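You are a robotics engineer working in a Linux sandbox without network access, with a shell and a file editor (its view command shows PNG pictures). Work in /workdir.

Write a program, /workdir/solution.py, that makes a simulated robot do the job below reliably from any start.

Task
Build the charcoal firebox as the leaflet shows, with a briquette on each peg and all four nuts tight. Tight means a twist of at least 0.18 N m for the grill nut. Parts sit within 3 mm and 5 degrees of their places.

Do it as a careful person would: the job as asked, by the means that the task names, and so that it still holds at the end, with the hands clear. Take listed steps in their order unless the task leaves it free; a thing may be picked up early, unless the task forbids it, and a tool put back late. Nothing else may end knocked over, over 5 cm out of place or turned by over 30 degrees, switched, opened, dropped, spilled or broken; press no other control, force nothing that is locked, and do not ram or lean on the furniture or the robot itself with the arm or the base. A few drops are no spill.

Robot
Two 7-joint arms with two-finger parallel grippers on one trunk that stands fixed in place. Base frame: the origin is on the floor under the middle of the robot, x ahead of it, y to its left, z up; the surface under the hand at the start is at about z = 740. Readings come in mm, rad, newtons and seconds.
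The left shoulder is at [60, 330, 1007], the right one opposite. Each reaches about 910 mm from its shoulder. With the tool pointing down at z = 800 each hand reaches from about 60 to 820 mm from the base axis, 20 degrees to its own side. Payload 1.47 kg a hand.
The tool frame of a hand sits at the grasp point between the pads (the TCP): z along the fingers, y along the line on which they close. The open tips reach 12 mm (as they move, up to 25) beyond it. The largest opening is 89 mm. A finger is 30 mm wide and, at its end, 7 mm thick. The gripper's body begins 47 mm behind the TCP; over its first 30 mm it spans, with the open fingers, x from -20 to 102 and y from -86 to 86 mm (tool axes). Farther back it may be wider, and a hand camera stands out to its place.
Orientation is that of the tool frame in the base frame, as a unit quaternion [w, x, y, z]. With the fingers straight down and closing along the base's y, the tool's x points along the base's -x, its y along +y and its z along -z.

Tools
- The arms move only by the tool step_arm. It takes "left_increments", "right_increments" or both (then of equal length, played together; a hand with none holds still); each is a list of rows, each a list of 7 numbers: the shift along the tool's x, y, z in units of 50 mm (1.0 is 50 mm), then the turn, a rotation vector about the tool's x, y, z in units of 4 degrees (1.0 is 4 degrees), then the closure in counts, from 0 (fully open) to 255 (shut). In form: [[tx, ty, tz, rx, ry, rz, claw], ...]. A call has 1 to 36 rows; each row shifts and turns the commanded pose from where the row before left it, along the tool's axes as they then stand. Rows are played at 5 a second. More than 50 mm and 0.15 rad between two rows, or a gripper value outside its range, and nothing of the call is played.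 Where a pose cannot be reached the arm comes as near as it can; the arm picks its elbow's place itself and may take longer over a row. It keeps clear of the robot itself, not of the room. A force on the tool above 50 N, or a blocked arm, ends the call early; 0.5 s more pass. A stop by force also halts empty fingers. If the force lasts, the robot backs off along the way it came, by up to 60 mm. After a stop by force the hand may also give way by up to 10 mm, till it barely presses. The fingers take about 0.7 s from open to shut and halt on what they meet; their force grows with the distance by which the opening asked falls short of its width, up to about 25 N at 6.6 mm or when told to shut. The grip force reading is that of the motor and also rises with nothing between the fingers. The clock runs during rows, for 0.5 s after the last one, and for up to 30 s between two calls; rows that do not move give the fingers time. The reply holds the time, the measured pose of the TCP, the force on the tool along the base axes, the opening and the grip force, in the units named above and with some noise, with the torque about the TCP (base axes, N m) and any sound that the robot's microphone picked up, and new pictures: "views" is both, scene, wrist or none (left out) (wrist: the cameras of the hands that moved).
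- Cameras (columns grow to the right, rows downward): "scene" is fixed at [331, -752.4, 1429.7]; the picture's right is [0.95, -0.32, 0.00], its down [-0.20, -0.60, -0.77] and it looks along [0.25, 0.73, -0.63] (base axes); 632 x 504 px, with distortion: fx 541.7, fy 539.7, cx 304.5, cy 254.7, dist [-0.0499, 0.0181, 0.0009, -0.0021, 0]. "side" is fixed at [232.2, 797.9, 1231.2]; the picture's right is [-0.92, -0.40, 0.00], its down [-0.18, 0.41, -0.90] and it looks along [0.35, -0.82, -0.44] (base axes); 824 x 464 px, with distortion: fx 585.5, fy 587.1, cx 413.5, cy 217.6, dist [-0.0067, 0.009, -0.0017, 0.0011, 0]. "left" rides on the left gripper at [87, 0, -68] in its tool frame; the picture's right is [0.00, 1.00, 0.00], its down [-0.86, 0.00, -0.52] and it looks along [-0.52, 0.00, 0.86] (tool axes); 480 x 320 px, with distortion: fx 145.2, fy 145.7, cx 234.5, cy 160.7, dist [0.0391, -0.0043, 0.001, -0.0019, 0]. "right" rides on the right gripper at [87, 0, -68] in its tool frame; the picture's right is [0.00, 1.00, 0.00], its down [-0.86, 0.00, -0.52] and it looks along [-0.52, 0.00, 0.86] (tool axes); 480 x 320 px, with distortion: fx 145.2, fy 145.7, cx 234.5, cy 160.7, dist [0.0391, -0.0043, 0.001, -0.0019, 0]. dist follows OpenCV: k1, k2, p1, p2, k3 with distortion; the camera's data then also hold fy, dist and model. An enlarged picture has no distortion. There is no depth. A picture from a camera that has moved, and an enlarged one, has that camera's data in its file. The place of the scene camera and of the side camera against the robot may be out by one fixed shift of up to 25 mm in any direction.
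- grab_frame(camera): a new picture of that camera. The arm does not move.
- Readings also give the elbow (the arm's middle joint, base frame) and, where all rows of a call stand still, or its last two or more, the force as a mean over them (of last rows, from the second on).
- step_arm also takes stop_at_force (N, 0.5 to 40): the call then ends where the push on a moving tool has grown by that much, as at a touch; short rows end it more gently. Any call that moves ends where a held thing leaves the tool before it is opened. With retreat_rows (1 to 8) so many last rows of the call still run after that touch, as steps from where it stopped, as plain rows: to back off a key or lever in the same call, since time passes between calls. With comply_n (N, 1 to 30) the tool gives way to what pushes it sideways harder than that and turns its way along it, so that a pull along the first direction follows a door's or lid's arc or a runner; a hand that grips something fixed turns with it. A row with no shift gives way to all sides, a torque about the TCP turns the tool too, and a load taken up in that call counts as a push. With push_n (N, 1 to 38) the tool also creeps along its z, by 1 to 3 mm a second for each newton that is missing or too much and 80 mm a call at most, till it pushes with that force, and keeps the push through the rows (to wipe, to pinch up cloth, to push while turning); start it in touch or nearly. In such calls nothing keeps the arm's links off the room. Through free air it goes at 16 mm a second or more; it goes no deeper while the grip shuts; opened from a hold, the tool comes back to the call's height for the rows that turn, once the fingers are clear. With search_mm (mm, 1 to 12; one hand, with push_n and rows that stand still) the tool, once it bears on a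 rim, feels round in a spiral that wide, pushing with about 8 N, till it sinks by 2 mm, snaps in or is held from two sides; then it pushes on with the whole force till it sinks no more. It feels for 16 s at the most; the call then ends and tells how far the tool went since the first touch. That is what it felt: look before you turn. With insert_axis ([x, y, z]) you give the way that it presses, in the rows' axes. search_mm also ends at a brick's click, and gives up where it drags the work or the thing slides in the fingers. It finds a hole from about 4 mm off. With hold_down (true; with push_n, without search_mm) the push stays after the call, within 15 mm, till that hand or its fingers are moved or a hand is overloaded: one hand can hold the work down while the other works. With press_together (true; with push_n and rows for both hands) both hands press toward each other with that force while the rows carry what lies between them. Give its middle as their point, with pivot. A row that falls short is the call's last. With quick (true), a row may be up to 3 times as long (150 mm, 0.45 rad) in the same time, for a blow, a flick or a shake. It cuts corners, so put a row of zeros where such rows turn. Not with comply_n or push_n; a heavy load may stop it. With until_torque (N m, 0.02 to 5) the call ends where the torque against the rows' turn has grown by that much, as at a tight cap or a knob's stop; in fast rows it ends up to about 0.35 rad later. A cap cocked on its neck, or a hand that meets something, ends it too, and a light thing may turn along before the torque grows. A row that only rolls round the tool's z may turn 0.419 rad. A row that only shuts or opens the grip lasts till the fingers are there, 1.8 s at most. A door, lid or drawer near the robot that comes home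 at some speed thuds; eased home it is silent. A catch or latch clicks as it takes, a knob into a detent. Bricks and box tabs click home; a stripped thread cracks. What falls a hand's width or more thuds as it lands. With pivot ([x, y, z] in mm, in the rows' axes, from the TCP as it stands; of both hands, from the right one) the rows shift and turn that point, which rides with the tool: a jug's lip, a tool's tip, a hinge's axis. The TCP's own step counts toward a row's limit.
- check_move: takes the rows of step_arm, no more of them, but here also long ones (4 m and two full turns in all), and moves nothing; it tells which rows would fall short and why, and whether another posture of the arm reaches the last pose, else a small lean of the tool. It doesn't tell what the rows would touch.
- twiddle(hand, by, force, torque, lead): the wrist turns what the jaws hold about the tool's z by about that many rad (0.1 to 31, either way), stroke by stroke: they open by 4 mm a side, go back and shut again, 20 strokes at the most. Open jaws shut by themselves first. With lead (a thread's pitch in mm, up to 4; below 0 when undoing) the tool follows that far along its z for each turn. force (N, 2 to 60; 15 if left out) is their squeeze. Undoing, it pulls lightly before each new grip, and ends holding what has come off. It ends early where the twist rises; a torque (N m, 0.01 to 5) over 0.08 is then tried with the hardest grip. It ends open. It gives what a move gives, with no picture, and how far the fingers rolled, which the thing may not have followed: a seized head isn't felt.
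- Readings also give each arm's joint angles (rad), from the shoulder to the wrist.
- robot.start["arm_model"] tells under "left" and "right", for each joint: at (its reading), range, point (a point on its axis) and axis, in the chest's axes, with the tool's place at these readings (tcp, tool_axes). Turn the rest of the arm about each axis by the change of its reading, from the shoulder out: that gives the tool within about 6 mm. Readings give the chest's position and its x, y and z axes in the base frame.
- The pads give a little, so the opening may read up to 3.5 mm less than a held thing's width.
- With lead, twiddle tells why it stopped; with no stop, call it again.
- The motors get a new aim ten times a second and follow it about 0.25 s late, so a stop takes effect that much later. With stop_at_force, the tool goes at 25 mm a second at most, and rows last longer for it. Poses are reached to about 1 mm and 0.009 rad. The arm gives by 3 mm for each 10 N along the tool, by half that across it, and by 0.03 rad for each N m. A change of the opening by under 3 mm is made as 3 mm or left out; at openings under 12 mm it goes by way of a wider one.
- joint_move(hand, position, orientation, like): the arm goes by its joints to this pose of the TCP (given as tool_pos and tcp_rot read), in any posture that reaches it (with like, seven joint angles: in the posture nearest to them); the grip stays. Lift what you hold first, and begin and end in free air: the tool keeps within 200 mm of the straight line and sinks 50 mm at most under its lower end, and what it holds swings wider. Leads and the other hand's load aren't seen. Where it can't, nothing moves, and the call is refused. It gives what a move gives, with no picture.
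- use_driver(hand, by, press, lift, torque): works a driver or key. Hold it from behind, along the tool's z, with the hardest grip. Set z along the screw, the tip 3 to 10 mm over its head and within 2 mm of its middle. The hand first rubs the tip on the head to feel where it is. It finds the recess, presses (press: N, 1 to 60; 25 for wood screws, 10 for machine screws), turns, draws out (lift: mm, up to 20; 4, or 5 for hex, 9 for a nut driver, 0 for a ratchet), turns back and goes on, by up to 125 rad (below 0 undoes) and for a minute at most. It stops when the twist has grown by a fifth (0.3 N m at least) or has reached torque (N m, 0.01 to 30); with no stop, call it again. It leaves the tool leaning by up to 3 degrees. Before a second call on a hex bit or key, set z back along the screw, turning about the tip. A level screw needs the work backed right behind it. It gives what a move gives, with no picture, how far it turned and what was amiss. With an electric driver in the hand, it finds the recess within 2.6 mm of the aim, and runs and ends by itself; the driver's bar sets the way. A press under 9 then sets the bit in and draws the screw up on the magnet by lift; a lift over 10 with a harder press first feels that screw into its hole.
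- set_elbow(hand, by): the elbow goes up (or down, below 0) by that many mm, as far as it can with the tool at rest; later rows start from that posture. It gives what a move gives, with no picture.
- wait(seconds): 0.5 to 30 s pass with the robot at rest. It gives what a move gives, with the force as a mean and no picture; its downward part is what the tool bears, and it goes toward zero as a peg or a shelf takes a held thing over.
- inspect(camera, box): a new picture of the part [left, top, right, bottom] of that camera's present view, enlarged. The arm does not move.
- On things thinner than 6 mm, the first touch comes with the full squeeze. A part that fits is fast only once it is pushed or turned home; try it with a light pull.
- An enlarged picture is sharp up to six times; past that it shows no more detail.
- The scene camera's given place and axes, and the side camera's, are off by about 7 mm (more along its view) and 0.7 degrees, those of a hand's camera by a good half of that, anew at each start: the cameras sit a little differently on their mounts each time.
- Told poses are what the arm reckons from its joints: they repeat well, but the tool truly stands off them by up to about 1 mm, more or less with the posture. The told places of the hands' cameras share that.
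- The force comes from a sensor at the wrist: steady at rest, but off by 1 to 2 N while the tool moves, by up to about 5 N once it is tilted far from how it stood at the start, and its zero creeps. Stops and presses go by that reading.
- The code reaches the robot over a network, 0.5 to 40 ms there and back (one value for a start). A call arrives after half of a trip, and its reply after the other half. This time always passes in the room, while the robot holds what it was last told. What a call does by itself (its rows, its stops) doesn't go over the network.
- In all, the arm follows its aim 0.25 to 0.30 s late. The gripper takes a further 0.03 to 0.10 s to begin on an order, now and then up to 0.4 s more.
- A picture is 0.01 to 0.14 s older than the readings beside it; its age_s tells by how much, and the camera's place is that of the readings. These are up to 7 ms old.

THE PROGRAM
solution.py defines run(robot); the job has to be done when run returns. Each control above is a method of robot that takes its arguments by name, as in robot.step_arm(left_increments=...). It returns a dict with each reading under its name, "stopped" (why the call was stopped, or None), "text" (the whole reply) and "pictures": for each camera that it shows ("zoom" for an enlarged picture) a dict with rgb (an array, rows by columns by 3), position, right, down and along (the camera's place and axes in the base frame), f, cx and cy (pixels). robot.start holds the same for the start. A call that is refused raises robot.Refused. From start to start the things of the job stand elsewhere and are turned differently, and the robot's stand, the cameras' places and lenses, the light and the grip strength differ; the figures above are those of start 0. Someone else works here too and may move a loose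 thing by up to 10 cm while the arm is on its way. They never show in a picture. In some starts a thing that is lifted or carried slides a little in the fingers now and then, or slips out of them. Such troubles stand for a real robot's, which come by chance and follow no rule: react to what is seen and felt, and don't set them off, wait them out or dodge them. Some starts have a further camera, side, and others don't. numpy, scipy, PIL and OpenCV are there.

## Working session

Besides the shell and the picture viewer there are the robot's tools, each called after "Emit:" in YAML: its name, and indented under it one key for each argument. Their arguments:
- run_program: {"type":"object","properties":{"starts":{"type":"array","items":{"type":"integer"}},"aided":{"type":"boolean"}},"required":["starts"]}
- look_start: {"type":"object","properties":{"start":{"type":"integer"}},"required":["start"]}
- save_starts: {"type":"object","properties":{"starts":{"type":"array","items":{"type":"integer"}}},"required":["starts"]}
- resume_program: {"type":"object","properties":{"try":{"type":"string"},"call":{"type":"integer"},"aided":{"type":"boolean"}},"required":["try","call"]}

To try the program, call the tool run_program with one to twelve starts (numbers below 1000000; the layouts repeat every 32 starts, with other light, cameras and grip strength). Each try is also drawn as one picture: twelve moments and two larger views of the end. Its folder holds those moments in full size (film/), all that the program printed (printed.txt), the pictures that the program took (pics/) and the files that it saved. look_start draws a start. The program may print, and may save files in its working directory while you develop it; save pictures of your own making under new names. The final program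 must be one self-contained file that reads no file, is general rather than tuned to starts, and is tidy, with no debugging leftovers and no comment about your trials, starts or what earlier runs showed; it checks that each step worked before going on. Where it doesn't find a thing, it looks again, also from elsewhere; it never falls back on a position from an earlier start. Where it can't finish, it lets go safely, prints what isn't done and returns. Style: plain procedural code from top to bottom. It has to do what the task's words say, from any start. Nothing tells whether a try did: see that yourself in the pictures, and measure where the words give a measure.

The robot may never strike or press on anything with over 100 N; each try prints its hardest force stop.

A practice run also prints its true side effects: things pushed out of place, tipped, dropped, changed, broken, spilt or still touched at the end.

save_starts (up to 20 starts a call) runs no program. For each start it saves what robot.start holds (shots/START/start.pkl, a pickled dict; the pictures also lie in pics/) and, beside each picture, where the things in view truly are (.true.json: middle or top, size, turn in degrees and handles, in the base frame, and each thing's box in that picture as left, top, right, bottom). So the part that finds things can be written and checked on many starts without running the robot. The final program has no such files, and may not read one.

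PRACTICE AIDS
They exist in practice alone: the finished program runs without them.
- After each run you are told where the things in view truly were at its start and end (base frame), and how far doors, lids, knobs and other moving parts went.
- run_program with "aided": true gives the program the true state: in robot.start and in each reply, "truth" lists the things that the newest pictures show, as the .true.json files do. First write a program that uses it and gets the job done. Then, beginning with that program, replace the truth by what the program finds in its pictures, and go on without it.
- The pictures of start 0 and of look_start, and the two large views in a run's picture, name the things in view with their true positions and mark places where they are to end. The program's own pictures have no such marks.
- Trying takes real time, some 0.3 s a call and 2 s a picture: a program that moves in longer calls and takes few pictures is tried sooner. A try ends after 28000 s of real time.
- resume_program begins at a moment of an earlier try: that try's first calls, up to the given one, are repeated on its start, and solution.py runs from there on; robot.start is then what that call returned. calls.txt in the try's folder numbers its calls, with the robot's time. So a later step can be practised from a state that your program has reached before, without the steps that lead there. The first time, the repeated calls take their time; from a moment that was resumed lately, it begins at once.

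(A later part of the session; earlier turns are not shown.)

```bash
cd /workdir && cat src/00_head.py src/10_geometry.py src/20_shapes.py src/30_parts.py
```

```text
"""Builds the charcoal firebox in the leaflet's order. Lengths are in mm, angles in degrees.

Every part is found by fitting a model of its edges to pictures of the hand cameras, is measured
again in the fingers just before it goes in, and is looked at once more after it is let go.
"""
import contextlib
import itertools
import math

import cv2
import numpy as np
from scipy.linalg import block_diag
from scipy.spatial.transform import Rotation

# ---------------------------------------------------------------- geometry

UP = np.array([0.0, 0.0, 1.0])


def vec(*v):
    return np.array(v, float)


def unit(v):
    return v / np.linalg.norm(v, axis=-1, keepdims=True)


def turn(rotvec):
    return Rotation.from_rotvec(rotvec).as_matrix()


def rotvec(R):
    return Rotation.from_matrix(R).as_rotvec()


def rot_x(deg):
    return turn(vec(math.radians(deg), 0, 0))


def rot_y(deg):
    return turn(vec(0, math.radians(deg), 0))


def rot_z(deg):
    return turn(vec(0, 0, math.radians(deg)))


def frame(p=(0, 0, 0), R=None):
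    """A pose as a 4 x 4 matrix."""
    T = np.eye(4)
    T[:3, 3] = p
    if R is not None:
        T[:3, :3] = R
    return T


def inverse(T):
    return frame(-T[:3, :3].T @ T[:3, 3], T[:3, :3].T)


def apply(T, points):
    return np.asarray(points, float) @ T[:3, :3].T + T[:3, 3]


def shifted(T, by):
    return frame(T[:3, 3] + by, T[:3, :3])


def heading(v):
    return math.degrees(math.atan2(v[1], v[0]))


def wrap(deg, period=360.0):
    return (deg + period / 2) % period - period / 2


def angle_between(a, b):
    return math.degrees(math.atan2(np.linalg.norm(np.cross(a, b)), a @ b))


def swing(a, b):
    """The shortest rotation vector that takes direction a to direction b."""
    axis = np.cross(a, b)
    size = np.linalg.norm(axis)
    return axis / size * math.atan2(size, a @ b) if size > 1e-9 else np.zeros(3)


def gap(A, B):
    """The distance (mm) and the angle (degrees) between two poses."""
    return (np.linalg.norm(A[:3, 3] - B[:3, 3]),
            math.degrees(np.linalg.norm(rotvec(A[:3, :3].T @ B[:3, :3]))))


# ---------------------------------------------------------------- shapes
# A shape is a list of edges (ends, the normals of the two faces that meet there, and whether it
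# shows only as an outline) and a list of convex solids (planes and corners) that hide edges.

def rect(x0, x1, y0, y1):
    return vec([x0, y0], [x1, y0], [x1, y1], [x0, y1])


def square(half, x=0.0, y=0.0):
    return rect(x - half, x + half, y - half, y + half)


def polygon(radius, sides=16, x=0.0, y=0.0, phase=0.0):
    a = np.radians(phase + np.arange(sides) * 360 / sides)
    return np.c_[x + radius * np.cos(a), y + radius * np.sin(a)]


def loop(outline, z, normal=UP):
    """A closed line on a flat face, such as the mouth of a hole."""
    points = np.c_[outline, np.full(len(outline), z)]
    return [(a, b, normal, normal, False) for a, b in zip(points, np.roll(points, -1, 0))], []


def stroke(a, b, normal):
    """A straight line on a flat face."""
    return [(vec(*a), vec(*b), vec(*normal), vec(*normal), False)], []


def prism(outline, z0, z1, edges="tsb", solid=True):
    """An upright convex prism; edges names those to look for: top, sides, bottom."""
    n = len(outline)
    low, high = np.c_[outline, np.full(n, z0)], np.c_[outline, np.full(n, z1)]
    out = unit(np.cross(np.roll(low, -1, 0) - low, UP))
    lines = []
    for i in range(n):
        if "t" in edges:
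            lines.append((high[i], high[(i + 1) % n], UP, out[i], False))
        if "b" in edges:
            lines.append((low[i], low[(i + 1) % n], -UP, out[i], False))
        if "s" in edges:
            lines.append((low[i], high[i], out[i - 1], out[i], n > 8))
    planes = np.r_[np.c_[out, -np.sum(out * low, 1)], [[0, 0, 1, -z1], [0, 0, -1, z0]]]
    return lines, [(planes, np.r_[low, high])] if solid else []


def placed(shape, T):
    R = T[:3, :3]
    lines = [(apply(T, a), apply(T, b), R @ m, R @ n, smooth) for a, b, m, n, smooth in shape[0]]
    return lines, placed_solids(shape[1], T)


def placed_solids(solids, T):
    back = inverse(T)
    return [(planes @ back, apply(T, corners)) for planes, corners in solids]


def plate(outline, y0, y1, edges="tsb"):
    """A prism whose outline lies in the x-z plane."""
    return placed(prism(outline, -y1, -y0, edges), frame(R=rot_x(90)))


def joined(*shapes):
    return [e for s in shapes for e in s[0]], [b for s in shapes for b in s[1]]


def fourfold(*shapes):
    return joined(*[placed(joined(*shapes), frame(R=rot_z(a))) for a in (0, 90, 180, 270)])


def twofold(*shapes):
    return joined(*shapes, placed(joined(*shapes), frame(R=rot_z(180))))


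def edge_points(lines, spacing):
    """One row for each point along the edges: place, direction, both normals, outline only."""
    rows = []
    for a, b, m, n, smooth in lines:
        count = max(1, round(np.linalg.norm(b - a) / spacing))
        rows += [np.r_[a + (b - a) * (i + 0.5) / count, unit(b - a), m, n, smooth] for i in range(count)]
    return np.array(rows).reshape(-1, 13)


def stacked(solids):
    """All planes of the solids in one array, and where those of each solid begin."""
    return (np.concatenate([planes for planes, _ in solids]),
            np.cumsum([0] + [len(planes) for planes, _ in solids[:-1]]))


def corners_of(solids):
    return np.concatenate([corners for _, corners in solids])


def cloud_of(solids, spacing):
    """Points along all edges of the solids."""
    points = []
    for _, corners in solids:
        low, high = np.split(corners, 2)
        for a, b in zip(np.r_[low, high, low], np.r_[np.roll(low, 1, 0), np.roll(high, 1, 0), high]):
            points.append(np.linspace(a, b, math.ceil(np.linalg.norm(b - a) / spacing), endpoint=False))
    return np.concatenate(points)


def distances(points, solids):
    """How far each point lies outside the nearest solid (below 0: inside)."""
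    planes, starts = stacked(solids)
    return np.maximum.reduceat(points @ planes[:, :3].T + planes[:, 3], starts, 1).min(1)


def hidden(points, eye, solids):
    """Which points lie behind one of the solids, seen from the eye."""
    if not solids or not len(points):
        return np.zeros(len(points), bool)
    planes, starts = stacked(solids)
    start = points @ planes[:, :3].T + planes[:, 3] + 0.15
    slope = planes[:, :3] @ eye + planes[:, 3] + 0.15 - start
    cross = -start / np.where(np.abs(slope) < 1e-9, 1e-9, slope)
    enter = np.maximum.reduceat(np.where(slope < -1e-9, cross, 0), starts, 1).clip(0)
    leave = np.minimum.reduceat(np.where(slope < -1e-9, 1, cross), starts, 1).clip(None, 1)
    return (enter < leave).any(1)


# ---------------------------------------------------------------- the parts
# Each part's own frame has z up as it is built in, its origin under its middle, its front to -y.

TABLE = 740.0
HALF_TURN = [frame(R=rot_z(a)) for a in (0, 180)]
QUARTER_TURNS = [frame(R=rot_z(a)) for a in (0, 90, 180, 270)]
SIXTH_TURNS = [frame(R=rot_z(a)) @ over for over in (frame(), frame((0, 0, 40), rot_y(180)))
               for a in range(0, 360, 60)]
ANY_TURN = [frame(R=rot_z(a)) for a in range(0, 360, 15)]


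def kind(*shapes, colour=None, alike=(frame(),), spacing=2.0):
    lines, solids = joined(*shapes)
    corners = corners_of(solids)
    middle = (corners.min(0) + corners.max(0)) / 2
    return {"edges": edge_points(lines, spacing), "solids": solids, "corners": corners, "middle": middle,
            "cloud": cloud_of(solids, 2 * spacing), "shape": (lines, solids),
            "radius": np.linalg.norm(corners - middle, axis=1).max(), "colour": colour, "alike": alike}


def chamfered(half, height, cut):
    return vec([cut - half, 0], [half - cut, 0], [half, cut], [half, height], [-half, height], [-half, cut])


def round_bar(y):
    return placed(prism(polygon(2.6, 12), -57, 57, "s"), frame((0, y, 2.5), rot_y(90)))


def vents(radius, sides, columns, rows):
    rims = [polygon(radius, sides, x, z) for x in columns for z in rows]
    return placed(joined(*[loop(rim, face, face * UP) for rim in rims for face in (1, -1)]), frame(R=rot_x(90)))


def rail(side):
    return joined(prism(rect(*sorted((27.8 * side, 36 * side)), -6, -4), 2, 48, "ts"),
                  prism(rect(*sorted((32.7 * side, 36 * side)), -4, -1), 2, 48, "t"))


def pegs(half, edges):
    """The two pairs of pegs that keep a plate upright."""
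    return twofold(*[prism(rect(x - 3.5, x + 3.5, 1.45, 8.95), 0, 16, edges) for x in (-half, half)])


SHEET = plate(chamfered(55.5, 88, 1.5), -1, 1)
POST_SLOTS = [frame((105, y, 10)) for y in (-55, 7, 69, 131)]
PANEL_SLOTS = [frame((-45, y, 8)) for y in (-10, 38, 86, 134)]
SLOTS = {"post": ("rack", POST_SLOTS), "front panel": ("rack", PANEL_SLOTS[:1]),
         "side panel": ("rack", PANEL_SLOTS[1:]), "slide": ("slide's stand", HALF_TURN)}
KINDS = {
    "hearth": kind(prism(square(75), 17.5, 26), prism(square(75), 0, 17.5, ""),
                   loop(square(49.6), 26), loop(square(49.6), 30), loop(square(47.3), 30),
                   fourfold(prism(rect(47.3, 49.6, -49.6, 49.6), 26, 30, ""), loop(square(7, 60, 60), 26)),
                   colour="dark", alike=QUARTER_TURNS, spacing=3.0),
    "ash pan": kind(prism(square(45), 0, 16, solid=False), loop(square(43), 16), loop(square(43), 2),
                    prism(square(45), 0, 2, ""), fourfold(prism(rect(43, 45, -45, 45), 0, 16, "")),
                    colour="light", alike=QUARTER_TURNS, spacing=3.0),
    "grate": kind(prism(square(45), 7, 11), loop(polygon(4.8, 12), 11),
                  fourfold(prism(polygon(4, 10, 25, 25), 11, 37, "s"), prism(square(3, 39, 39), 0, 7, ""),
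                           loop(polygon(3.8, 10, 16, 0), 11), loop(polygon(3.8, 10, 30, 0), 11)),
                  colour="dark", alike=QUARTER_TURNS, spacing=2.5),
    "briquette": kind(prism(polygon(19, 6, phase=90), 0, 40), loop(polygon(5.7, 6, phase=90), 40),
                      loop(polygon(5.7, 6, phase=90), 0, -UP), colour="dark", alike=SIXTH_TURNS),
    "post": kind(prism(square(9), 14, 104, "sb"), prism(square(6), 2, 14, "sb"), prism(square(4.6), 0, 2, "b"),
                 prism(polygon(3, 10), 104, 120, "s"), loop(polygon(2, 8), 120),
                 fourfold(loop(rect(3.35, 9, 3.35, 9), 104), stroke((9, 1.5, 14), (9, 1.5, 100), (1, 0, 0)),
                          stroke((9, -1.5, 14), (9, -1.5, 100), (1, 0, 0))),
                 colour="steel", alike=QUARTER_TURNS, spacing=2.5),
    "side panel": kind(SHEET, vents(3.0, 8, range(-36, 37, 12), (24, 36)), colour="light", alike=HALF_TURN, spacing=2.5),
    "front panel": kind(SHEET, rail(-1), rail(1), prism(rect(-36, 36, -6, -1), 2, 6),
                        vents(4.2, 12, (-18, -6, 6, 18), (18, 30)), colour="red", spacing=2.5),
    "slide": kind(plate(chamfered(32, 50, 2), -1, 1), prism(rect(-7, 7, -17, -1), 36, 50), colour="yellow"),
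    "grill": kind(fourfold(prism(polygon(11.2, 16, 60, 60), 0, 4.4, "tb"), loop(polygon(5, 12, 60, 60), 4.4),
                           prism(rect(57.1, 62.9, -49, 49), 0, 4.4, "tb")),
                  *[round_bar(y) for y in (-38, -19, 0, 19, 38)], colour="light", alike=HALF_TURN, spacing=4.0),
    "nut": kind(prism(polygon(12.8, 24), 4, 14), prism(polygon(8.1, 12), 0, 4, "sb"), loop(polygon(3.6, 12), 14),
                loop(polygon(4.2, 12), 0, -UP), colour="steel", alike=ANY_TURN, spacing=1.7),
    "rack": kind(prism(rect(-135, 135, -150, 150), 0, 8, "t"),
                 *[placed(prism(square(14), -2, 14, "t"), slot) for slot in POST_SLOTS],
                 *[placed(pegs(51, "t"), slot) for slot in PANEL_SLOTS], spacing=4.0),
    "slide's stand": kind(pegs(27.5, "tsb"), spacing=1.8),
    "board": kind(prism(rect(-145, 145, -150, 150), 0, 8, "t"),
                  *[prism(rect(x - 5, x + 5, -20, 140), 8, 20, "t") for x in (-88, -22)], spacing=4.0),
}

# Turns after which a part shows nearly, but not quite, as it did.
REVERSALS = {"post": [frame((0, 0, 118), rot_y(180))], "side panel": [frame((0, 0, 88), rot_y(180))],
             "front panel": [frame((0, 0, 88), rot_y(180)), frame((0, 0, 88), rot_x(180)), frame(R=rot_z(180))]}
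MOVABLE = ("ash pan", "grate", "briquette", "slide", "nut")   # the parts that may lie anywhere
THREAD = 6.0   # how far a nut that is set on its stud has to be screwed down
CORNERS = [(60, 60), (-60, 60), (60, -60), (-60, -60)]
STEPS = ([("ash pan", frame((0, 0, 26))), ("grate", frame((0, 0, 35)))]
         + [("briquette", frame((x * 25 / 60, y * 25 / 60, 46))) for x, y in CORNERS]
         + [("post", frame((x, y, 12))) for x, y in CORNERS]
         + [("side panel", frame(R=rot_z(a)) @ frame((0, -60, 26))) for a in (180, 90, 270)]
         + [("front panel", frame((0, -60, 26))), ("slide", frame((0, -62.5, 32))), ("grill", frame((0, 0, 116)))]
         + [("nut", frame((x, y, 120.4 + THREAD))) for x, y in CORNERS])

THINGS = []    # all that is known to stand on the table


def thing(name, pose):
    return {"name": name, "pose": pose, **KINDS[name]}


def centre(part):
    return apply(part["pose"], part["middle"])


def corners(part):
    return apply(part["pose"], part["corners"])


def named(name):
    return [part for part in THINGS if part["name"] == name]


def hearth():
    return named("hearth")[0]


def built():
    return [part for part in THINGS if "place" in part]


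def loose(*names):
    return [part for part in THINGS if part["name"] in names and "place" not in part]


def forget(part):
    THINGS[:] = without(THINGS, part)


def solids_of(parts):
    return [solid for part in parts for solid in placed_solids(part["solids"], part["pose"])]


def without(parts, *left_out):
    return [part for part in parts if not any(part is other for other in left_out)]


def nearest_alike(part, pose):
    """Of the poses in which the part looks as it does at this pose, the one nearest to its own."""
    return min((pose @ S for S in part["alike"]), key=lambda T: gap(T, part["pose"])[1])


def misfit(part, pose):
    """How far (mm, degrees) the part is from sitting at this pose."""
    middle = frame(part["middle"])
    return gap(part["pose"] @ middle, nearest_alike(part, pose) @ middle)


def firebox(left_out=()):
    """The hearth and what is built on it, as one thing."""
    parts = without(built(), *left_out)
    shapes = [hearth()["shape"]] + [placed(part["shape"], part["sits"]) for part in parts]
    return {"name": "firebox", "pose": hearth()["pose"], "members": [hearth()] + parts, **kind(*shapes, spacing=3.0)}


def follow_hearth():
    """What is built goes where the hearth goes."""
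    for part in built():
        part["pose"] = hearth()["pose"] @ part["sits"]
```

```bash
cd /workdir && cat src/40_arms.py src/45_paths.py
```

```text
# ---------------------------------------------------------------- arms

HANDS = ("left", "right")
OTHER = {"left": "right", "right": "left"}
DOWN = np.diag([-1.0, 1.0, -1.0])
WRIST_BACK, WRIST_OFFSET, ARM_LENGTH = 247.0, 76.0, 648.8
FULL_OPENING, EMPTY = 88.8, 0.9
OUT_OF_REACH = "out of reach"

PALM = joined(plate(vec([-39, -160], [39, -160], [25, -47], [-25, -47]), -52, 52, ""),
              prism(rect(-58, -30, -16, 16), -121, -81, ""), prism(polygon(50, 8), -300, -160, ""),
              plate(vec([30, -126], [42, -126], [113, -86], [100, -64], [72, -77]), -16, 16, ""))

LINK = {}      # the robot and its shoulders
READING = {}   # the newest readings
CLAW = {}      # the closure last asked of each hand
HELD = {}      # the part in each hand; its "grip" is its pose in the tool's frame


class Trouble(Exception):
    """A step did not go as it should."""


class Lost(Trouble):
    """A part is not where it was taken to be; raised with what happened and with the part."""


def command(name, **arguments):
    try:
        reply = getattr(LINK["robot"], name)(**arguments)
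    except LINK["robot"].Refused as refusal:
        raise Trouble(f"a call was refused: {refusal}") from None
    READING.update({key: value for key, value in reply.items() if key != "pictures"})
    for hand, part in HELD.items():
        part["pose"] = tool(hand) @ part["grip"]
    return reply


def tool(hand):
    w, x, y, z = READING[hand + "_tcp_rot"]
    return frame(READING[hand + "_tool_pos"], Rotation.from_quat([x, y, z, w]).as_matrix())


def opening(hand):
    return READING[hand + "_gripper_width"]


def joints(hand):
    return READING[hand + "_joint angles"]


def force(hand):
    return vec(*READING[hand + "_wrist_force"])


def check_load(hand):
    if hand in HELD and opening(hand) < max(HELD[hand]["width"] - 7, EMPTY):
        command("wait", seconds=1.0)
        name = HELD[hand]["name"]
        if opening(hand) < EMPTY:
            raise Lost(f"the {name} slipped out of the fingers", HELD.pop(hand))
        HELD[hand]["width"] = opening(hand)
        raise Trouble(f"the {name} has turned in the fingers")


def downward(yaw):
    """The tool pointing down; at yaw 0 its camera is on the robot's side."""
    return rot_z(yaw) @ DOWN


def tip_reach(width):
    """How far the fingertips stand beyond the TCP at this opening."""
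    return math.sqrt(55 ** 2 - (width / 2 - 9) ** 2) - 30


def gripper(width):
    """The hand at this opening as solids in the tool's frame, the four of the fingers first."""
    half, tip = width / 2, tip_reach(width)
    knuckle = 50 + 0.8 * half
    pad = plate(vec([-16, tip - 38], [16, tip - 38], [16, tip - 2], [14, tip], [-14, tip], [-16, tip - 2]),
                half, half + 7, "")
    link = vec([half, tip - 38], [0.6 * half, -55], [0.6 * half, -82], [knuckle, -82],
               [knuckle, tip - 56 - 0.4 * half], [half + 16, tip - 39])
    return joined(twofold(pad, prism(rect(-9, 9, half + 1, half + 13), tip - 45, tip - 10, "")),
                  twofold(placed(plate(link, -15, 15, ""), frame(R=rot_z(90)))), PALM)[1]


def screen(width):
    """What of the hand may hide things in a picture, with a little to spare."""
    return [(planes - (0, 0, 0, 0.6), corners) for planes, corners in gripper(width)[:-1]]


def wrist(hand, T):
    return T[:3, 3] - WRIST_BACK * T[:3, 2] - LINK[hand]


def spare_reach(hand, T):
    """How much farther the arm could stretch at this pose."""
    w = wrist(hand, T)
    along = w @ T[:3, 2]
    return ARM_LENGTH - math.hypot(along, math.sqrt(max(w @ w - along ** 2, 0)) - WRIST_OFFSET)


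def within_reach(hand, T, spare=4.0):
    """The pose, drawn toward the shoulder as far as the arm needs."""
    for _ in range(4):
        short = spare - spare_reach(hand, T)
        if short > 0:
            T = shifted(T, -short * unit(wrist(hand, T) * [1, 1, 0]))
    return T


def lean_and_roll(hand, T):
    """The tool's lean from the vertical, and the last joint's angle counted from its stop."""
    lean = swing(-UP, T[:3, 2])
    yaw = heading((turn(-lean) @ T[:3, :3] @ DOWN)[:, 0])
    return lean, (yaw - heading(wrist(hand, T))) % 360


def can_reach(hand, T, spare=6.0):
    return spare_reach(hand, T) >= spare and 25 < lean_and_roll(hand, T)[1] < 335


def line(hand, A, B, step=45.0):
    """Poses along a straight line, turning the way that keeps the last joint off its stop."""
    (lean_a, roll_a), (lean_b, roll_b) = lean_and_roll(hand, A), lean_and_roll(hand, B)
    if gap(tool(hand), A)[1] < 5:
        joint = 180 + math.degrees(joints(hand)[6]) * (1 if hand == "left" else -1)
        roll_a = joint + wrap(roll_a - joint)
    yaw_a, yaw_b = roll_a + heading(wrist(hand, A)), roll_b + heading(wrist(hand, B))
    if gap(A, B)[1] < 15:
        yaw_b = yaw_a + wrap(yaw_b - yaw_a)
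    angle = math.hypot(yaw_b - yaw_a, math.degrees(np.linalg.norm(lean_b - lean_a)))
    count = max(1, math.ceil(gap(A, B)[0] / step), math.ceil(angle / 7.8))
    return [within_reach(hand, frame(A[:3, 3] + s * (B[:3, 3] - A[:3, 3]),
                                     turn(lean_a + s * (lean_b - lean_a))
                                     @ downward(yaw_a + s * (yaw_b - yaw_a))), 2.0)
            for s in np.arange(1, count + 1) / count]


def rows_along(start, poses, claw):
    rows = []
    for T in poses:
        distance, angle = gap(start, T)
        parts = max(1, math.ceil(distance / 49), math.ceil(angle / 8.5))
        shift, twist = (T[:3, 3] - start[:3, 3]) / parts, rotvec(start[:3, :3].T @ T[:3, :3]) / parts
        for k in range(parts):
            R = start[:3, :3] @ turn(k * twist)
            rows.append([*map(float, R.T @ shift / 50), *map(float, np.degrees(twist) / 4), claw])
        start = T
    return rows


def still(hand, count=1):
    return [[0.0] * 6 + [CLAW[hand]] for _ in range(count)]


def play(paths, **options):
    """Takes one hand or both through lists of poses; returns why that was stopped, or None."""
    rows = {hand: rows_along(tool(hand), poses, CLAW[hand]) for hand, poses in paths.items()}
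    length = max(len(r) for r in rows.values())
    rows = {hand: r + still(hand, length - len(r)) for hand, r in rows.items()}
    for first in range(0, length, 36):
        reply = command("step_arm", **{h + "_increments": r[first:first + 36] for h, r in rows.items()},
                        **options)
        for hand in HANDS:
            check_load(hand)
        if reply["stopped"] or OUT_OF_REACH in reply["text"]:
            return reply["stopped"] or OUT_OF_REACH
    return None


# ---------------------------------------------------------------- free paths

AMPLE = 30.0
ELBOW_UP = [0.0, -0.7, 0.0, 2.5, 0.0, 1.35, 0.0]        # the joints of a parked arm, roughly
WRIST_STRAIGHT = [0.0, -0.7, 0.0, 2.5, 0.0, 0.3, 0.0]   # those of an arm that points ahead


def surroundings(parts):
    """The parts, made ready for clearance()."""
    return [(centre(part), part["radius"], apply(part["pose"], part["cloud"]), solids_of([part])) for part in parts]


def clearance(T, moving, around):
    """The least gap between the solids that ride with pose T and the table or the things around."""
    corners, back = apply(T, corners_of(moving)), inverse(T)
    low, high = corners.min(0) - AMPLE, corners.max(0) + AMPLE
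    least = min(AMPLE, corners[:, 2].min() - TABLE)
    for middle, radius, cloud, solids in around:
        if np.linalg.norm(middle - middle.clip(low, high)) < radius:
            cloud = cloud[((cloud > low) & (cloud < high)).all(1)]
            least = min(least, distances(corners, solids).min(), distances(apply(back, cloud), moving).min(initial=AMPLE))
    return least


def hand_as_thing(T, width, spare=0.0):
    solids = [(planes - (0, 0, 0, spare), corners) for planes, corners in gripper(width)]
    return {"name": "hand", "pose": T, **kind(([], solids), spacing=8.0)}


def obstacles(hand):
    """All that this hand has to keep clear of on its way, the other arm last."""
    other = OTHER[hand]
    begin = LINK[other] + wrist(other, tool(other))
    along = READING[other + "_elbow"] - begin
    forearm = {"name": "hand", "pose": frame(begin, turn(swing(UP, along))),
               **kind(prism(polygon(80, 8), -60, np.linalg.norm(along), ""), spacing=12.0)}
    return without(THINGS, HELD.get(hand)) + [hand_as_thing(tool(other), opening(other), 15.0), forearm]


def riding(hand):
    """The hand and what it holds, as solids in the tool's frame."""
    load = placed_solids(HELD[hand]["solids"], HELD[hand]["grip"]) if hand in HELD else []
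    return gripper(opening(hand)) + load


def route(hand, goal):
    """Poses from here to the goal that touch nothing, straight or over the top; None if there are none."""
    start, moving, around = tool(hand), riding(hand), surroundings(obstacles(hand))
    if clearance(goal, moving, around[-2:]) < min(20.0, clearance(goal, moving, [])):
        return None
    scant = min(15.0, clearance(start, moving, around) - 1, clearance(goal, moving, around) - 1)
    for room, height in itertools.product((AMPLE - 1, 15.0, scant), (0, 830, 870, 910, 950, 990, 1030, 1080)):
        up, over = [within_reach(hand, shifted(T, UP * max(0, height - T[2, 3]))) for T in (start, goal)]
        legs = [(A, B, least) for A, B, least in ((start, up, scant), (up, over, room), (over, goal, scant))
                if max(gap(A, B)) > 0.01]
        if all(clearance(T, moving, around) >= least for A, B, least in legs for T in [A] + line(hand, A, B, 20.0)):
            return [T for A, B, _ in legs for T in line(hand, A, B)] + [goal]
    return None


def parking(hand):
    return frame((310, 510 if hand == "left" else -510, 1010), downward(180))


def by_joints(hand, T, like):
    with contextlib.suppress(Trouble):
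        command("joint_move", hand=hand, position=T[:3, 3].tolist(), like=like,
                orientation=np.roll(Rotation.from_matrix(T[:3, :3]).as_quat(), 1).tolist())
    say("reposture", hand, joints(hand))


def mend_posture(hand, afresh):
    """Keeps the elbow up and the wrist bent downward, where no joint is near its end."""
    if abs(joints(hand)[2]) > 0.7 and joints(hand)[5] > 0.4:
        command("set_elbow", hand=hand, by=300.0)
        say("elbow", hand, joints(hand))
    if afresh or abs(joints(hand)[2]) > 1.3 or abs(joints(hand)[4]) > 1.7:
        play({hand: route(hand, parking(hand)) or [tool(hand)]})
        if tool(hand)[2, 3] > parking(hand)[2, 3] - 50:
            by_joints(hand, parking(hand), ELBOW_UP)
            if joints(hand)[5] < 0:
                by_joints(hand, frame(LINK[hand] + (454, 0, 196), rot_y(-60) @ downward(180)), WRIST_STRAIGHT)
                by_joints(hand, parking(hand), ELBOW_UP)


def travel(goals, exactly=True):
    """Takes one hand or both to their goals through free air."""
    for afresh in (False, True):
        for hand in goals:
            mend_posture(hand, afresh)
        paths = {hand: route(hand, goal) for hand, goal in goals.items()}
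        for aside in sorted(HANDS, key=lambda hand: paths.get(hand, ()) is None):
            if None in paths.values():
                play({aside: route(aside, parking(aside)) or [tool(aside)]})
                paths = {hand: route(hand, goal) for hand, goal in goals.items()}
        if None in paths.values():
            raise Trouble("a hand has no free way")
        stopped = play(paths)
        if stopped != OUT_OF_REACH:
            break
    if stopped not in (None, OUT_OF_REACH):
        raise Trouble(f"a hand was stopped on its way ({stopped})")
    for hand, goal in goals.items():
        if max(gap(tool(hand), goal)) > 3:
            say("off goal", hand, fmt(goal @ frame(R=DOWN)), fmt(tool(hand) @ frame(R=DOWN)), joints(hand))
        if exactly and max(gap(tool(hand), goal)) > 8:
            raise Trouble(f"the {hand} hand fell short of its goal")


def direction(azimuth, slant):
    return rot_z(azimuth) @ rot_y(slant) @ UP


def viewpoint(hand, target, wanted, distance, facing=None, avoid=(), seen_through=()):
    """A free pose from which the hand's camera sees the target from near the wanted direction, or None."""
    sight = rot_y(-16) @ UP
    facing = tool(hand) if facing is None else facing
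    moving, around = riding(hand), surroundings(obstacles(hand) + list(avoid))
    blockers = solids_of([p for p in without(THINGS, *seen_through) if np.linalg.norm(centre(p) - target) > p["radius"]])
    blockers += placed_solids(gripper(opening(OTHER[hand])), tool(OTHER[hand]))
    ways = [wanted] + [direction(a, s) for s in (15, 30, 45, 58) for a in range(0, 360, 20)]
    choices = []
    for way, yaw, farther in itertools.product(ways, range(0, 360, 30), (1, 1.3)):
        R = turn(swing(downward(yaw) @ sight, -way)) @ downward(yaw)
        T = frame(target + way * distance * farther - R @ CAMERA[:3, 3], R)
        lean = angle_between(R[:, 2], -UP)
        if lean < 50:
            choices.append((angle_between(way, wanted) + 0.15 * gap(T, facing)[1] + 0.2 * lean + 30 * farther, T))
    for _, T in sorted(choices, key=lambda choice: choice[0]):
        if can_reach(hand, T, 15) and np.hypot(*wrist(hand, T)[:2]) > 200 \
                and not hidden(target[None], apply(T, CAMERA[:3, 3]), blockers)[0] \
                and clearance(T, moving, around) >= 25 and route(hand, T):
            return T
    return None
```

```bash
cd /workdir && cat src/55_finding.py
```

```text
# ---------------------------------------------------------------- finding things

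FIELD = np.stack(np.meshgrid(np.arange(200.0, 1000, 4), np.arange(-640.0, 780, 4), indexing="ij"), -1)
ON_TABLE = np.ones(FIELD.shape[:2], bool)
ON_LEVEL = doubt((20, 20, 0.2), (0.05, 0.05, 5))
WOOD = {}      # the table's tints, as each hand's camera sees them


def tints(picture):
    """For each pixel: red against blue, red against green, and brightness, as logarithms."""
    red, green, blue = np.moveaxis(np.log(cv2.GaussianBlur(picture["rgb"].astype(np.float32), (0, 0), 1.0) + 4), 2, 0)
    return np.stack([red - blue, red - green, (red + green + blue) / 3], -1)


def colours(picture):
    """Which pixels have each of the parts' colours."""
    if "colours" not in picture:
        warm, red, bright = np.moveaxis(tints(picture) - WOOD[picture["hand"]], 2, 0)
        wooden = (np.abs(warm) < 0.15) & (np.abs(red) < 0.1)
        bright = bright - np.median(bright[wooden] if wooden.any() else bright)
        grey = (warm < -0.26) & (red > -0.45)
        picture["colours"] = {"dark": grey & (bright < -0.25), "light": grey & (bright > -0.4), "wood": wooden,
                              "steel": (warm < -0.17) & (red > -0.45) & (bright > -0.6),
                              "red": (red > 0.17) & (red > 0.55 * warm), "teal": red < -0.5,
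                              "yellow": (warm > 0.35) & (red < 0.35 * warm)}
    return picture["colours"]


def silhouette(picture, solids):
    mask = np.zeros(picture["rgb"].shape[:2], np.uint8)
    for solid in placed_solids(solids, inverse(camera(picture))):
        seen = solid[1] if solid[1][:, 2].min() > 10 else cloud_of([solid], 10.0)
        seen = seen[seen[:, 2] > 10]
        if len(seen):
            cv2.fillConvexPoly(mask, cv2.convexHull(np.round(pixels(picture, seen)).astype(np.int32)), 1)
    return mask


def votes(colour, height, pictures, sought=()):
    """For each spot of the field, how many of the pictures show an unknown thing of this colour there."""
    points = np.concatenate([FIELD, np.full(FIELD.shape[:2] + (1,), height)], 2)
    shown, coloured = np.zeros(FIELD.shape[:2]), np.zeros(FIELD.shape[:2])
    for picture in pictures:
        solids = picture["hands"] + solids_of([part for part in without(THINGS, *sought) if part["colour"]])
        known = cv2.dilate(silhouette(picture, solids), np.ones((5, 5)))
        uv = project(picture, points).astype(np.float32)
        weight = inside(picture, uv) * unit(camera(picture)[:3, 3] - points)[..., 2].clip(0) ** 6
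        coloured += weight * cv2.remap((colours(picture)[colour] & (known == 0)).astype(np.float32), uv, None,
                                       cv2.INTER_LINEAR)
        shown += weight
    return coloured / (shown + 0.02) * ON_TABLE


def peaks(name, pictures, sought=()):
    """Spots where the pictures show an unknown thing of this kind's colour and size, the likeliest first."""
    _, width, height = LYING[name]
    tried, count = np.zeros(FIELD.shape[:2], bool), None
    while True:
        if count != len(THINGS):
            count, vote = len(THINGS), votes(KINDS[name]["colour"], TABLE + height, pictures, sought)
            vote = cv2.GaussianBlur(vote, (0, 0), width / 14) - 0.8 * cv2.GaussianBlur(vote, (0, 0), width / 6)
        if (vote * ~tried).max() < 0.06:
            return
        spot = FIELD[np.unravel_index((vote * ~tried).argmax(), vote.shape)]
        tried |= np.linalg.norm(FIELD - spot, axis=2) < 0.6 * width
        yield spot


def colour_share(part, pictures):
    """How much of the part has its colour in the pictures."""
    points = np.concatenate([size * ends + (1 - size) * ends.mean(0)
                             for _, ends in solids_of([part])[:5] for size in (0.25, 0.5, 0.75)])
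    hits = [False]
    for picture in pictures:
        uv = project(picture, points)
        shown = inside(picture, uv) & ~hidden(points, camera(picture)[:3, 3], blockers_of(part, picture))
        hits += list(colours(picture)[part["colour"]][tuple(np.round(uv[shown, ::-1]).astype(int).T)])
    return np.mean(hits)


def resting(name, R, spot, level):
    """The pose in which the part, turned by R, stands on this level with its middle over the spot."""
    model = KINDS[name]
    return frame((*(spot[:2] - (R @ model["middle"])[:2]), level - (model["corners"] @ R[2]).min()), R)


def spun(tilts, period, step):
    return [rot_z(a) @ R for R in tilts for a in np.arange(0, period, step)]


def leaning(turns, angle):
    return [L @ R for L in (rot_x(angle), rot_x(-angle), rot_y(angle), rot_y(-angle)) for R in turns]


def tipped(*angles, step=6):
    """One set of turns for each of these angles by which a part may be tipped onto its face."""
    return [spun([rot_x(a)], 360, step) for a in angles]


# The sets of turns in which each part may lie, how wide it shows from above, and how high its colour lies.
LEVEL = [np.eye(3)]
TOPPLED = tipped(*range(0, 91, 10)) + [spun([rot_y(a) @ rot_x(90)], 360, 6) for a in range(10, 91, 10)]
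LYING = {
    "hearth": ([spun(LEVEL, 90, 3)], 150, 26),
    "grate": ([spun(LEVEL, 90, 5), leaning(spun(LEVEL, 90, 9), 12)], 90, 18),
    "ash pan": ([spun(LEVEL, 90, 5), leaning(spun(LEVEL, 90, 9), 12)], 90, 14),
    "grill": ([spun(LEVEL, 180, 3), leaning(spun(LEVEL, 180, 6), 7)], 130, 22),
    "briquette": ([spun(LEVEL, 60, 10), leaning(spun(LEVEL, 60, 15), 17), spun([rot_y(90)], 180, 10)], 34, 30),
    "nut": ([LEVEL, leaning(LEVEL, 22), *tipped(48, 90, step=20), [rot_x(180)]], 22, 15),
    "slide": (tipped(65, 80, 93, -90, 0, step=8), 45, 16),
    "front panel": (TOPPLED, 70, 25),
    "side panel": (TOPPLED, 70, 25),
    "post": (tipped(90, 78, 66, 54, 42, 30), 24, 14),
}


def best_pictures(point, pictures, count=3):
    showing = [p for p in pictures if inside(p, project(p, point), 8)]
    return sorted(showing, key=lambda p: -unit(camera(p)[:3, 3] - point)[2])[:count]


def settle(name, poses, pictures):
    """Trial fits of such a part from each of these poses, both free to tilt and not, and end over end."""
    weights = doubt((8, 8, 3), 10), doubt((8, 8, 0.3), (0.1, 0.1, 10))
    trials = [fitted(thing(name, pose), pose, weight, pictures, (4, 3, 2, 1.5, 1, 1)) for pose in poses for weight in weights]
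    best = max(trials, key=lambda trial: trial["support"])
    reversed_poses = [best["pose"] @ S for S in REVERSALS.get(name, []) if best["pose"][2, 2] < 0.99]
    return trials + [fitted(thing(name, pose), pose, weights[0], pictures, (3, 2, 1.5, 1, 1)) for pose in reversed_poses]


def find_at(name, spot, pictures, span):
    """The best fit of such a part within span of the spot, however it lies and on whatever."""
    heights, best = relief(TABLE + 19 if name == "grill" and not named("board") else TABLE), []
    for turns in LYING[name][0]:
        poses = [resting(name, R, spot, heights[tuple(cells(spot))]) for R in turns]
        best += best_poses(thing(name, poses[0]), poses, grid(3.0, span, span, 0), pictures[:2], 3.0, 2, heights=heights)
    return best_of(settle(name, best, pictures), pictures,
                   lambda part: 0.03 * (abs(part["pose"][2, 2] - best[0][2, 2]) < 0.001)
                   - 0.012 * min(12.0, abs(landing(part, np.zeros((1, 3)), heights)[0, 2])))


def find(name, pictures, count=1, at_once=3, last_seen=()):
    """Looks for so many more parts of this kind in the pictures; adds them to THINGS and returns them."""
    _, width, height = LYING[name]
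    searches = ((spot, 9 + 0.15 * width) for spot in itertools.islice(peaks(name, pictures), count + 4))
    found, doubtful = [], []

    def accept(part):
        if len(found) < count and centre(part)[0] > FIELD[ON_TABLE][:, 0].min() + 40 \
                and all(np.linalg.norm(centre(part) - centre(p)) > 0.3 * width for p in named(name)):
            found.append(part)
            THINGS.append(part)

    for spot, span in itertools.chain(searches, [(spot[:2], 48.0) for spot in last_seen]):
        views = best_pictures(vec(*spot, TABLE + height), pictures, at_once)
        if views:
            part = find_at(name, spot, views, span)
            share = colour_share(part, views)
            say("find", name, round(part["support"], 2), round(share, 2), fmt(part["pose"]))
            if part["support"] > 0.52 and share > 0.5:
                accept(part)
            elif share > 0.35 and is_there(part, views, 0.47 - 0.12 * share):
                doubtful.append(part)
        if len(found) == count:
            break
    for part in sorted(doubtful, key=lambda part: -part["support"]):
        accept(part)
    return found


def patch(vote, size):
    """The spots of the field in those patches of the vote that have room for this size (mm by mm)."""
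    labels = cv2.connectedComponents((vote > 0.5).astype(np.uint8))[1]
    cores = cv2.erode((labels > 0).astype(np.uint8), np.ones((size[0] // 4, size[1] // 4)), borderValue=0)
    return FIELD[np.isin(labels, labels[cores > 0])]


def find_table(pictures):
    for hand in HANDS:
        WOOD[hand] = np.median([np.median(tints(p), (0, 1)) for p in pictures if p["hand"] == hand], 0)
    wood = FIELD[cv2.medianBlur((votes("wood", TABLE, pictures) > 0.5).astype(np.uint8), 11) > 0]
    ON_TABLE[:] = ((FIELD > wood.min(0) + (-40, 8)) & (FIELD < wood.max(0) - (0, 8))).all(2)


def find_clutter(pictures):
    """Adds the leaflet and the cloth to THINGS, as things to keep clear of."""
    paper = patch(cv2.blur(votes("light", TABLE, pictures), (15, 1)) * (FIELD[..., 0] > 500), (12, 200))
    if len(paper):
        near = paper[:, 0].min()
        foot = paper[paper[:, 0] < near + 40, 1]
        wedge = plate(vec([near - 6, 0], [near + 250, 0], [near + 250, 260], [near + 200, 260]),
                      foot.min() - 10, foot.max() + 10, "")
        THINGS.append({"name": "leaflet", "pose": frame(TABLE * UP), **kind(wedge, colour="light", spacing=8.0)})
    cloth = patch(votes("teal", TABLE + 25, pictures), (24, 24))
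    if len(cloth):
        rim = cv2.approxPolyDP(cv2.convexHull(cloth.astype(np.float32)), 4, True)[:, 0]
        heap = [prism(rim.mean(0) + (rim - rim.mean(0)) * size, 0, top, "") for size, top in ((0.9, 25), (0.7, 75))]
        THINGS.append({"name": "cloth", "pose": frame(TABLE * UP), **kind(*heap, spacing=4.0)})


def find_near(name, poses, pictures, span, weight, least):
    """Fits a thing that has to stand near one of these poses; adds it to THINGS if it is there."""
    part = thing(name, poses[0])
    views = best_pictures(centre(part), pictures, 4)
    step = max(2.0, span / 14)
    part["pose"] = best_poses(part, poses, grid(step, span, span, 0), views, step, keep=1)[0]
    fit([part], [weight], views, (3, 2, 1.5, 1, 1) if span else (1.5, 1))
    part["support"] = support(part, views)
    say("near", name, round(part["support"], 2), fmt(part["pose"]))
    found = [part] if part["support"] > least else []
    THINGS.extend(found)
    return found


def facing_robot(part):
    """The part's pose set level on the table, with its front to the robot."""
    yaw = wrap(heading(part["pose"][:, 0]) + 90, 90 if part["name"] == "hearth" else 180) - 90
    return frame((*part["pose"][:2, 3], TABLE), rot_z(yaw))


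def find_rack(pictures):
    """The rack, known by the red panel in it."""
    red = cv2.GaussianBlur(votes("red", TABLE + 45, pictures), (0, 0), 6)
    guess = frame((*FIELD[np.unravel_index(red.argmax(), red.shape)], TABLE), rot_z(-90)) @ frame((45, 10, 0))
    guesses = [guess @ frame(R=rot_z(a)) for a in np.arange(-6, 6.1, 1.5)]
    for rack in find_near("rack", guesses, pictures, 56.0, ON_LEVEL, 0.25):
        THINGS.append(thing("slide's stand", rack["pose"] @ frame((-45, -58, 8))))


def find_board(pictures):
    """The grill and the board that it lies on."""
    for grill in find("grill", pictures):
        guesses = [facing_robot(grill) @ frame((55, -60, 0), rot_z(a)) for a in range(-7, 8)]
        find_near("board", guesses, pictures, 20.0, ON_LEVEL, 0.25)


def find_again_with_load(board, pictures):
    """Fits the rack or the board afresh; what stands on it goes along with it."""
    before, views = board["pose"], best_pictures(centre(board), pictures)
    load = [part for part in without(THINGS, hearth(), *built(), *HELD.values())
            if part["name"] in KINDS and (np.abs(apply(inverse(before), centre(part))[:2]) < (135, 150)).all()]
    turned, whole = [before @ frame(R=rot_z(a)) for a in range(-8, 9, 2)], dict(board, members=load)
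    if views and refine(whole, ON_LEVEL, best_poses(whole, turned, grid(3.0, 45, 45, 0), views, 3.0, most=150), views) > 0.48:
        say("board", board["name"], round(whole["support"], 2), np.round(gap(before, whole["pose"]), 1))
        for part in load:
            part["pose"] = whole["pose"] @ inverse(before) @ part["pose"]


def free_slots(name, part=None):
    """The slots for parts of this kind in which no other is known to stand, each with the thing that it is in."""
    holder, slots = SLOTS.get(name, (None, []))
    return [(base, slot) for base in named(holder) for slot in slots
            if all(gap(base["pose"] @ slot, other["pose"])[0] > 20 for other in without(loose(name), part))]


def find_in_slots(name, pictures):
    found = []
    for base, slot in free_slots(name):
        leans = [base["pose"] @ slot @ frame(R=rot_x(a)) for a in (0, -2, 2)]
        found += find_near(name, leans, pictures, 0, doubt(0.5, 0.5), 0.42 if name == "slide" else 0.3)
    while missing(name) < 0:
        forget(found.pop(np.argmin([part["support"] for part in found])))
    return found


def find_in_place(name, pictures):
    """Looks whether such a part has come to lie in the place that is to be filled next."""
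    for step, place in STEPS[len(built()):][:1]:
        part = thing(step, hearth()["pose"] @ place)
        views = best_pictures(centre(part), pictures)
        if step == name and views and all(misfit(other, part["pose"])[0] > 15 for other in loose(name)):
            refine(part, doubt(2, 2), best_poses(part, [part["pose"]], grid(1.0, 4, 4, 0), views, 1.0), views)
            if colour_share(part, views) > 0.35 and is_there(part, views):
                THINGS.append(part)
                return [part]
    return []


def missing(name):
    return sum(step == name for step, _ in STEPS) - len(named(name))


def find_parts(name, pictures, last_seen=()):
    """Looks for the parts of this kind that are missing; returns those that it finds."""
    found = find_in_slots(name, pictures)
    if missing(name) > 0:
        found += find_in_place(name, pictures)
    if missing(name) > 0:
        found += find(name, pictures, missing(name), last_seen=last_seen)
    return found


def find_firebox(pictures):
    """Looks for the hearth with what is built on it, wherever it now stands; returns whether it is found."""
    whole, poses = firebox(), []
    for spot in [centre(whole)[:2], *itertools.islice(peaks("hearth", pictures, whole["members"]), 3)]:
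        turned = [frame((*spot, TABLE), whole["pose"][:3, :3] @ rot_z(a)) for a in range(-44, 45, 2)]
        views = best_pictures(vec(*spot, TABLE), pictures, 2)
        poses += best_poses(whole, turned, grid(3.0, 39, 39, 0), views, 3.0, keep=2, most=150)
    if refine(whole, ON_LEVEL, poses, pictures, reaches=(4, 2.5, 1.5, 1, 1)) < 0.35:
        return False
    say("firebox", round(whole["support"], 2), fmt(whole["pose"]), np.round(gap(whole["pose"], hearth()["pose"]), 1))
    show("firebox", pictures[:3], [whole])
    hearth()["pose"] = whole["pose"] if built() else facing_robot(dict(hearth(), pose=whole["pose"]))
    follow_hearth()
    return True
```

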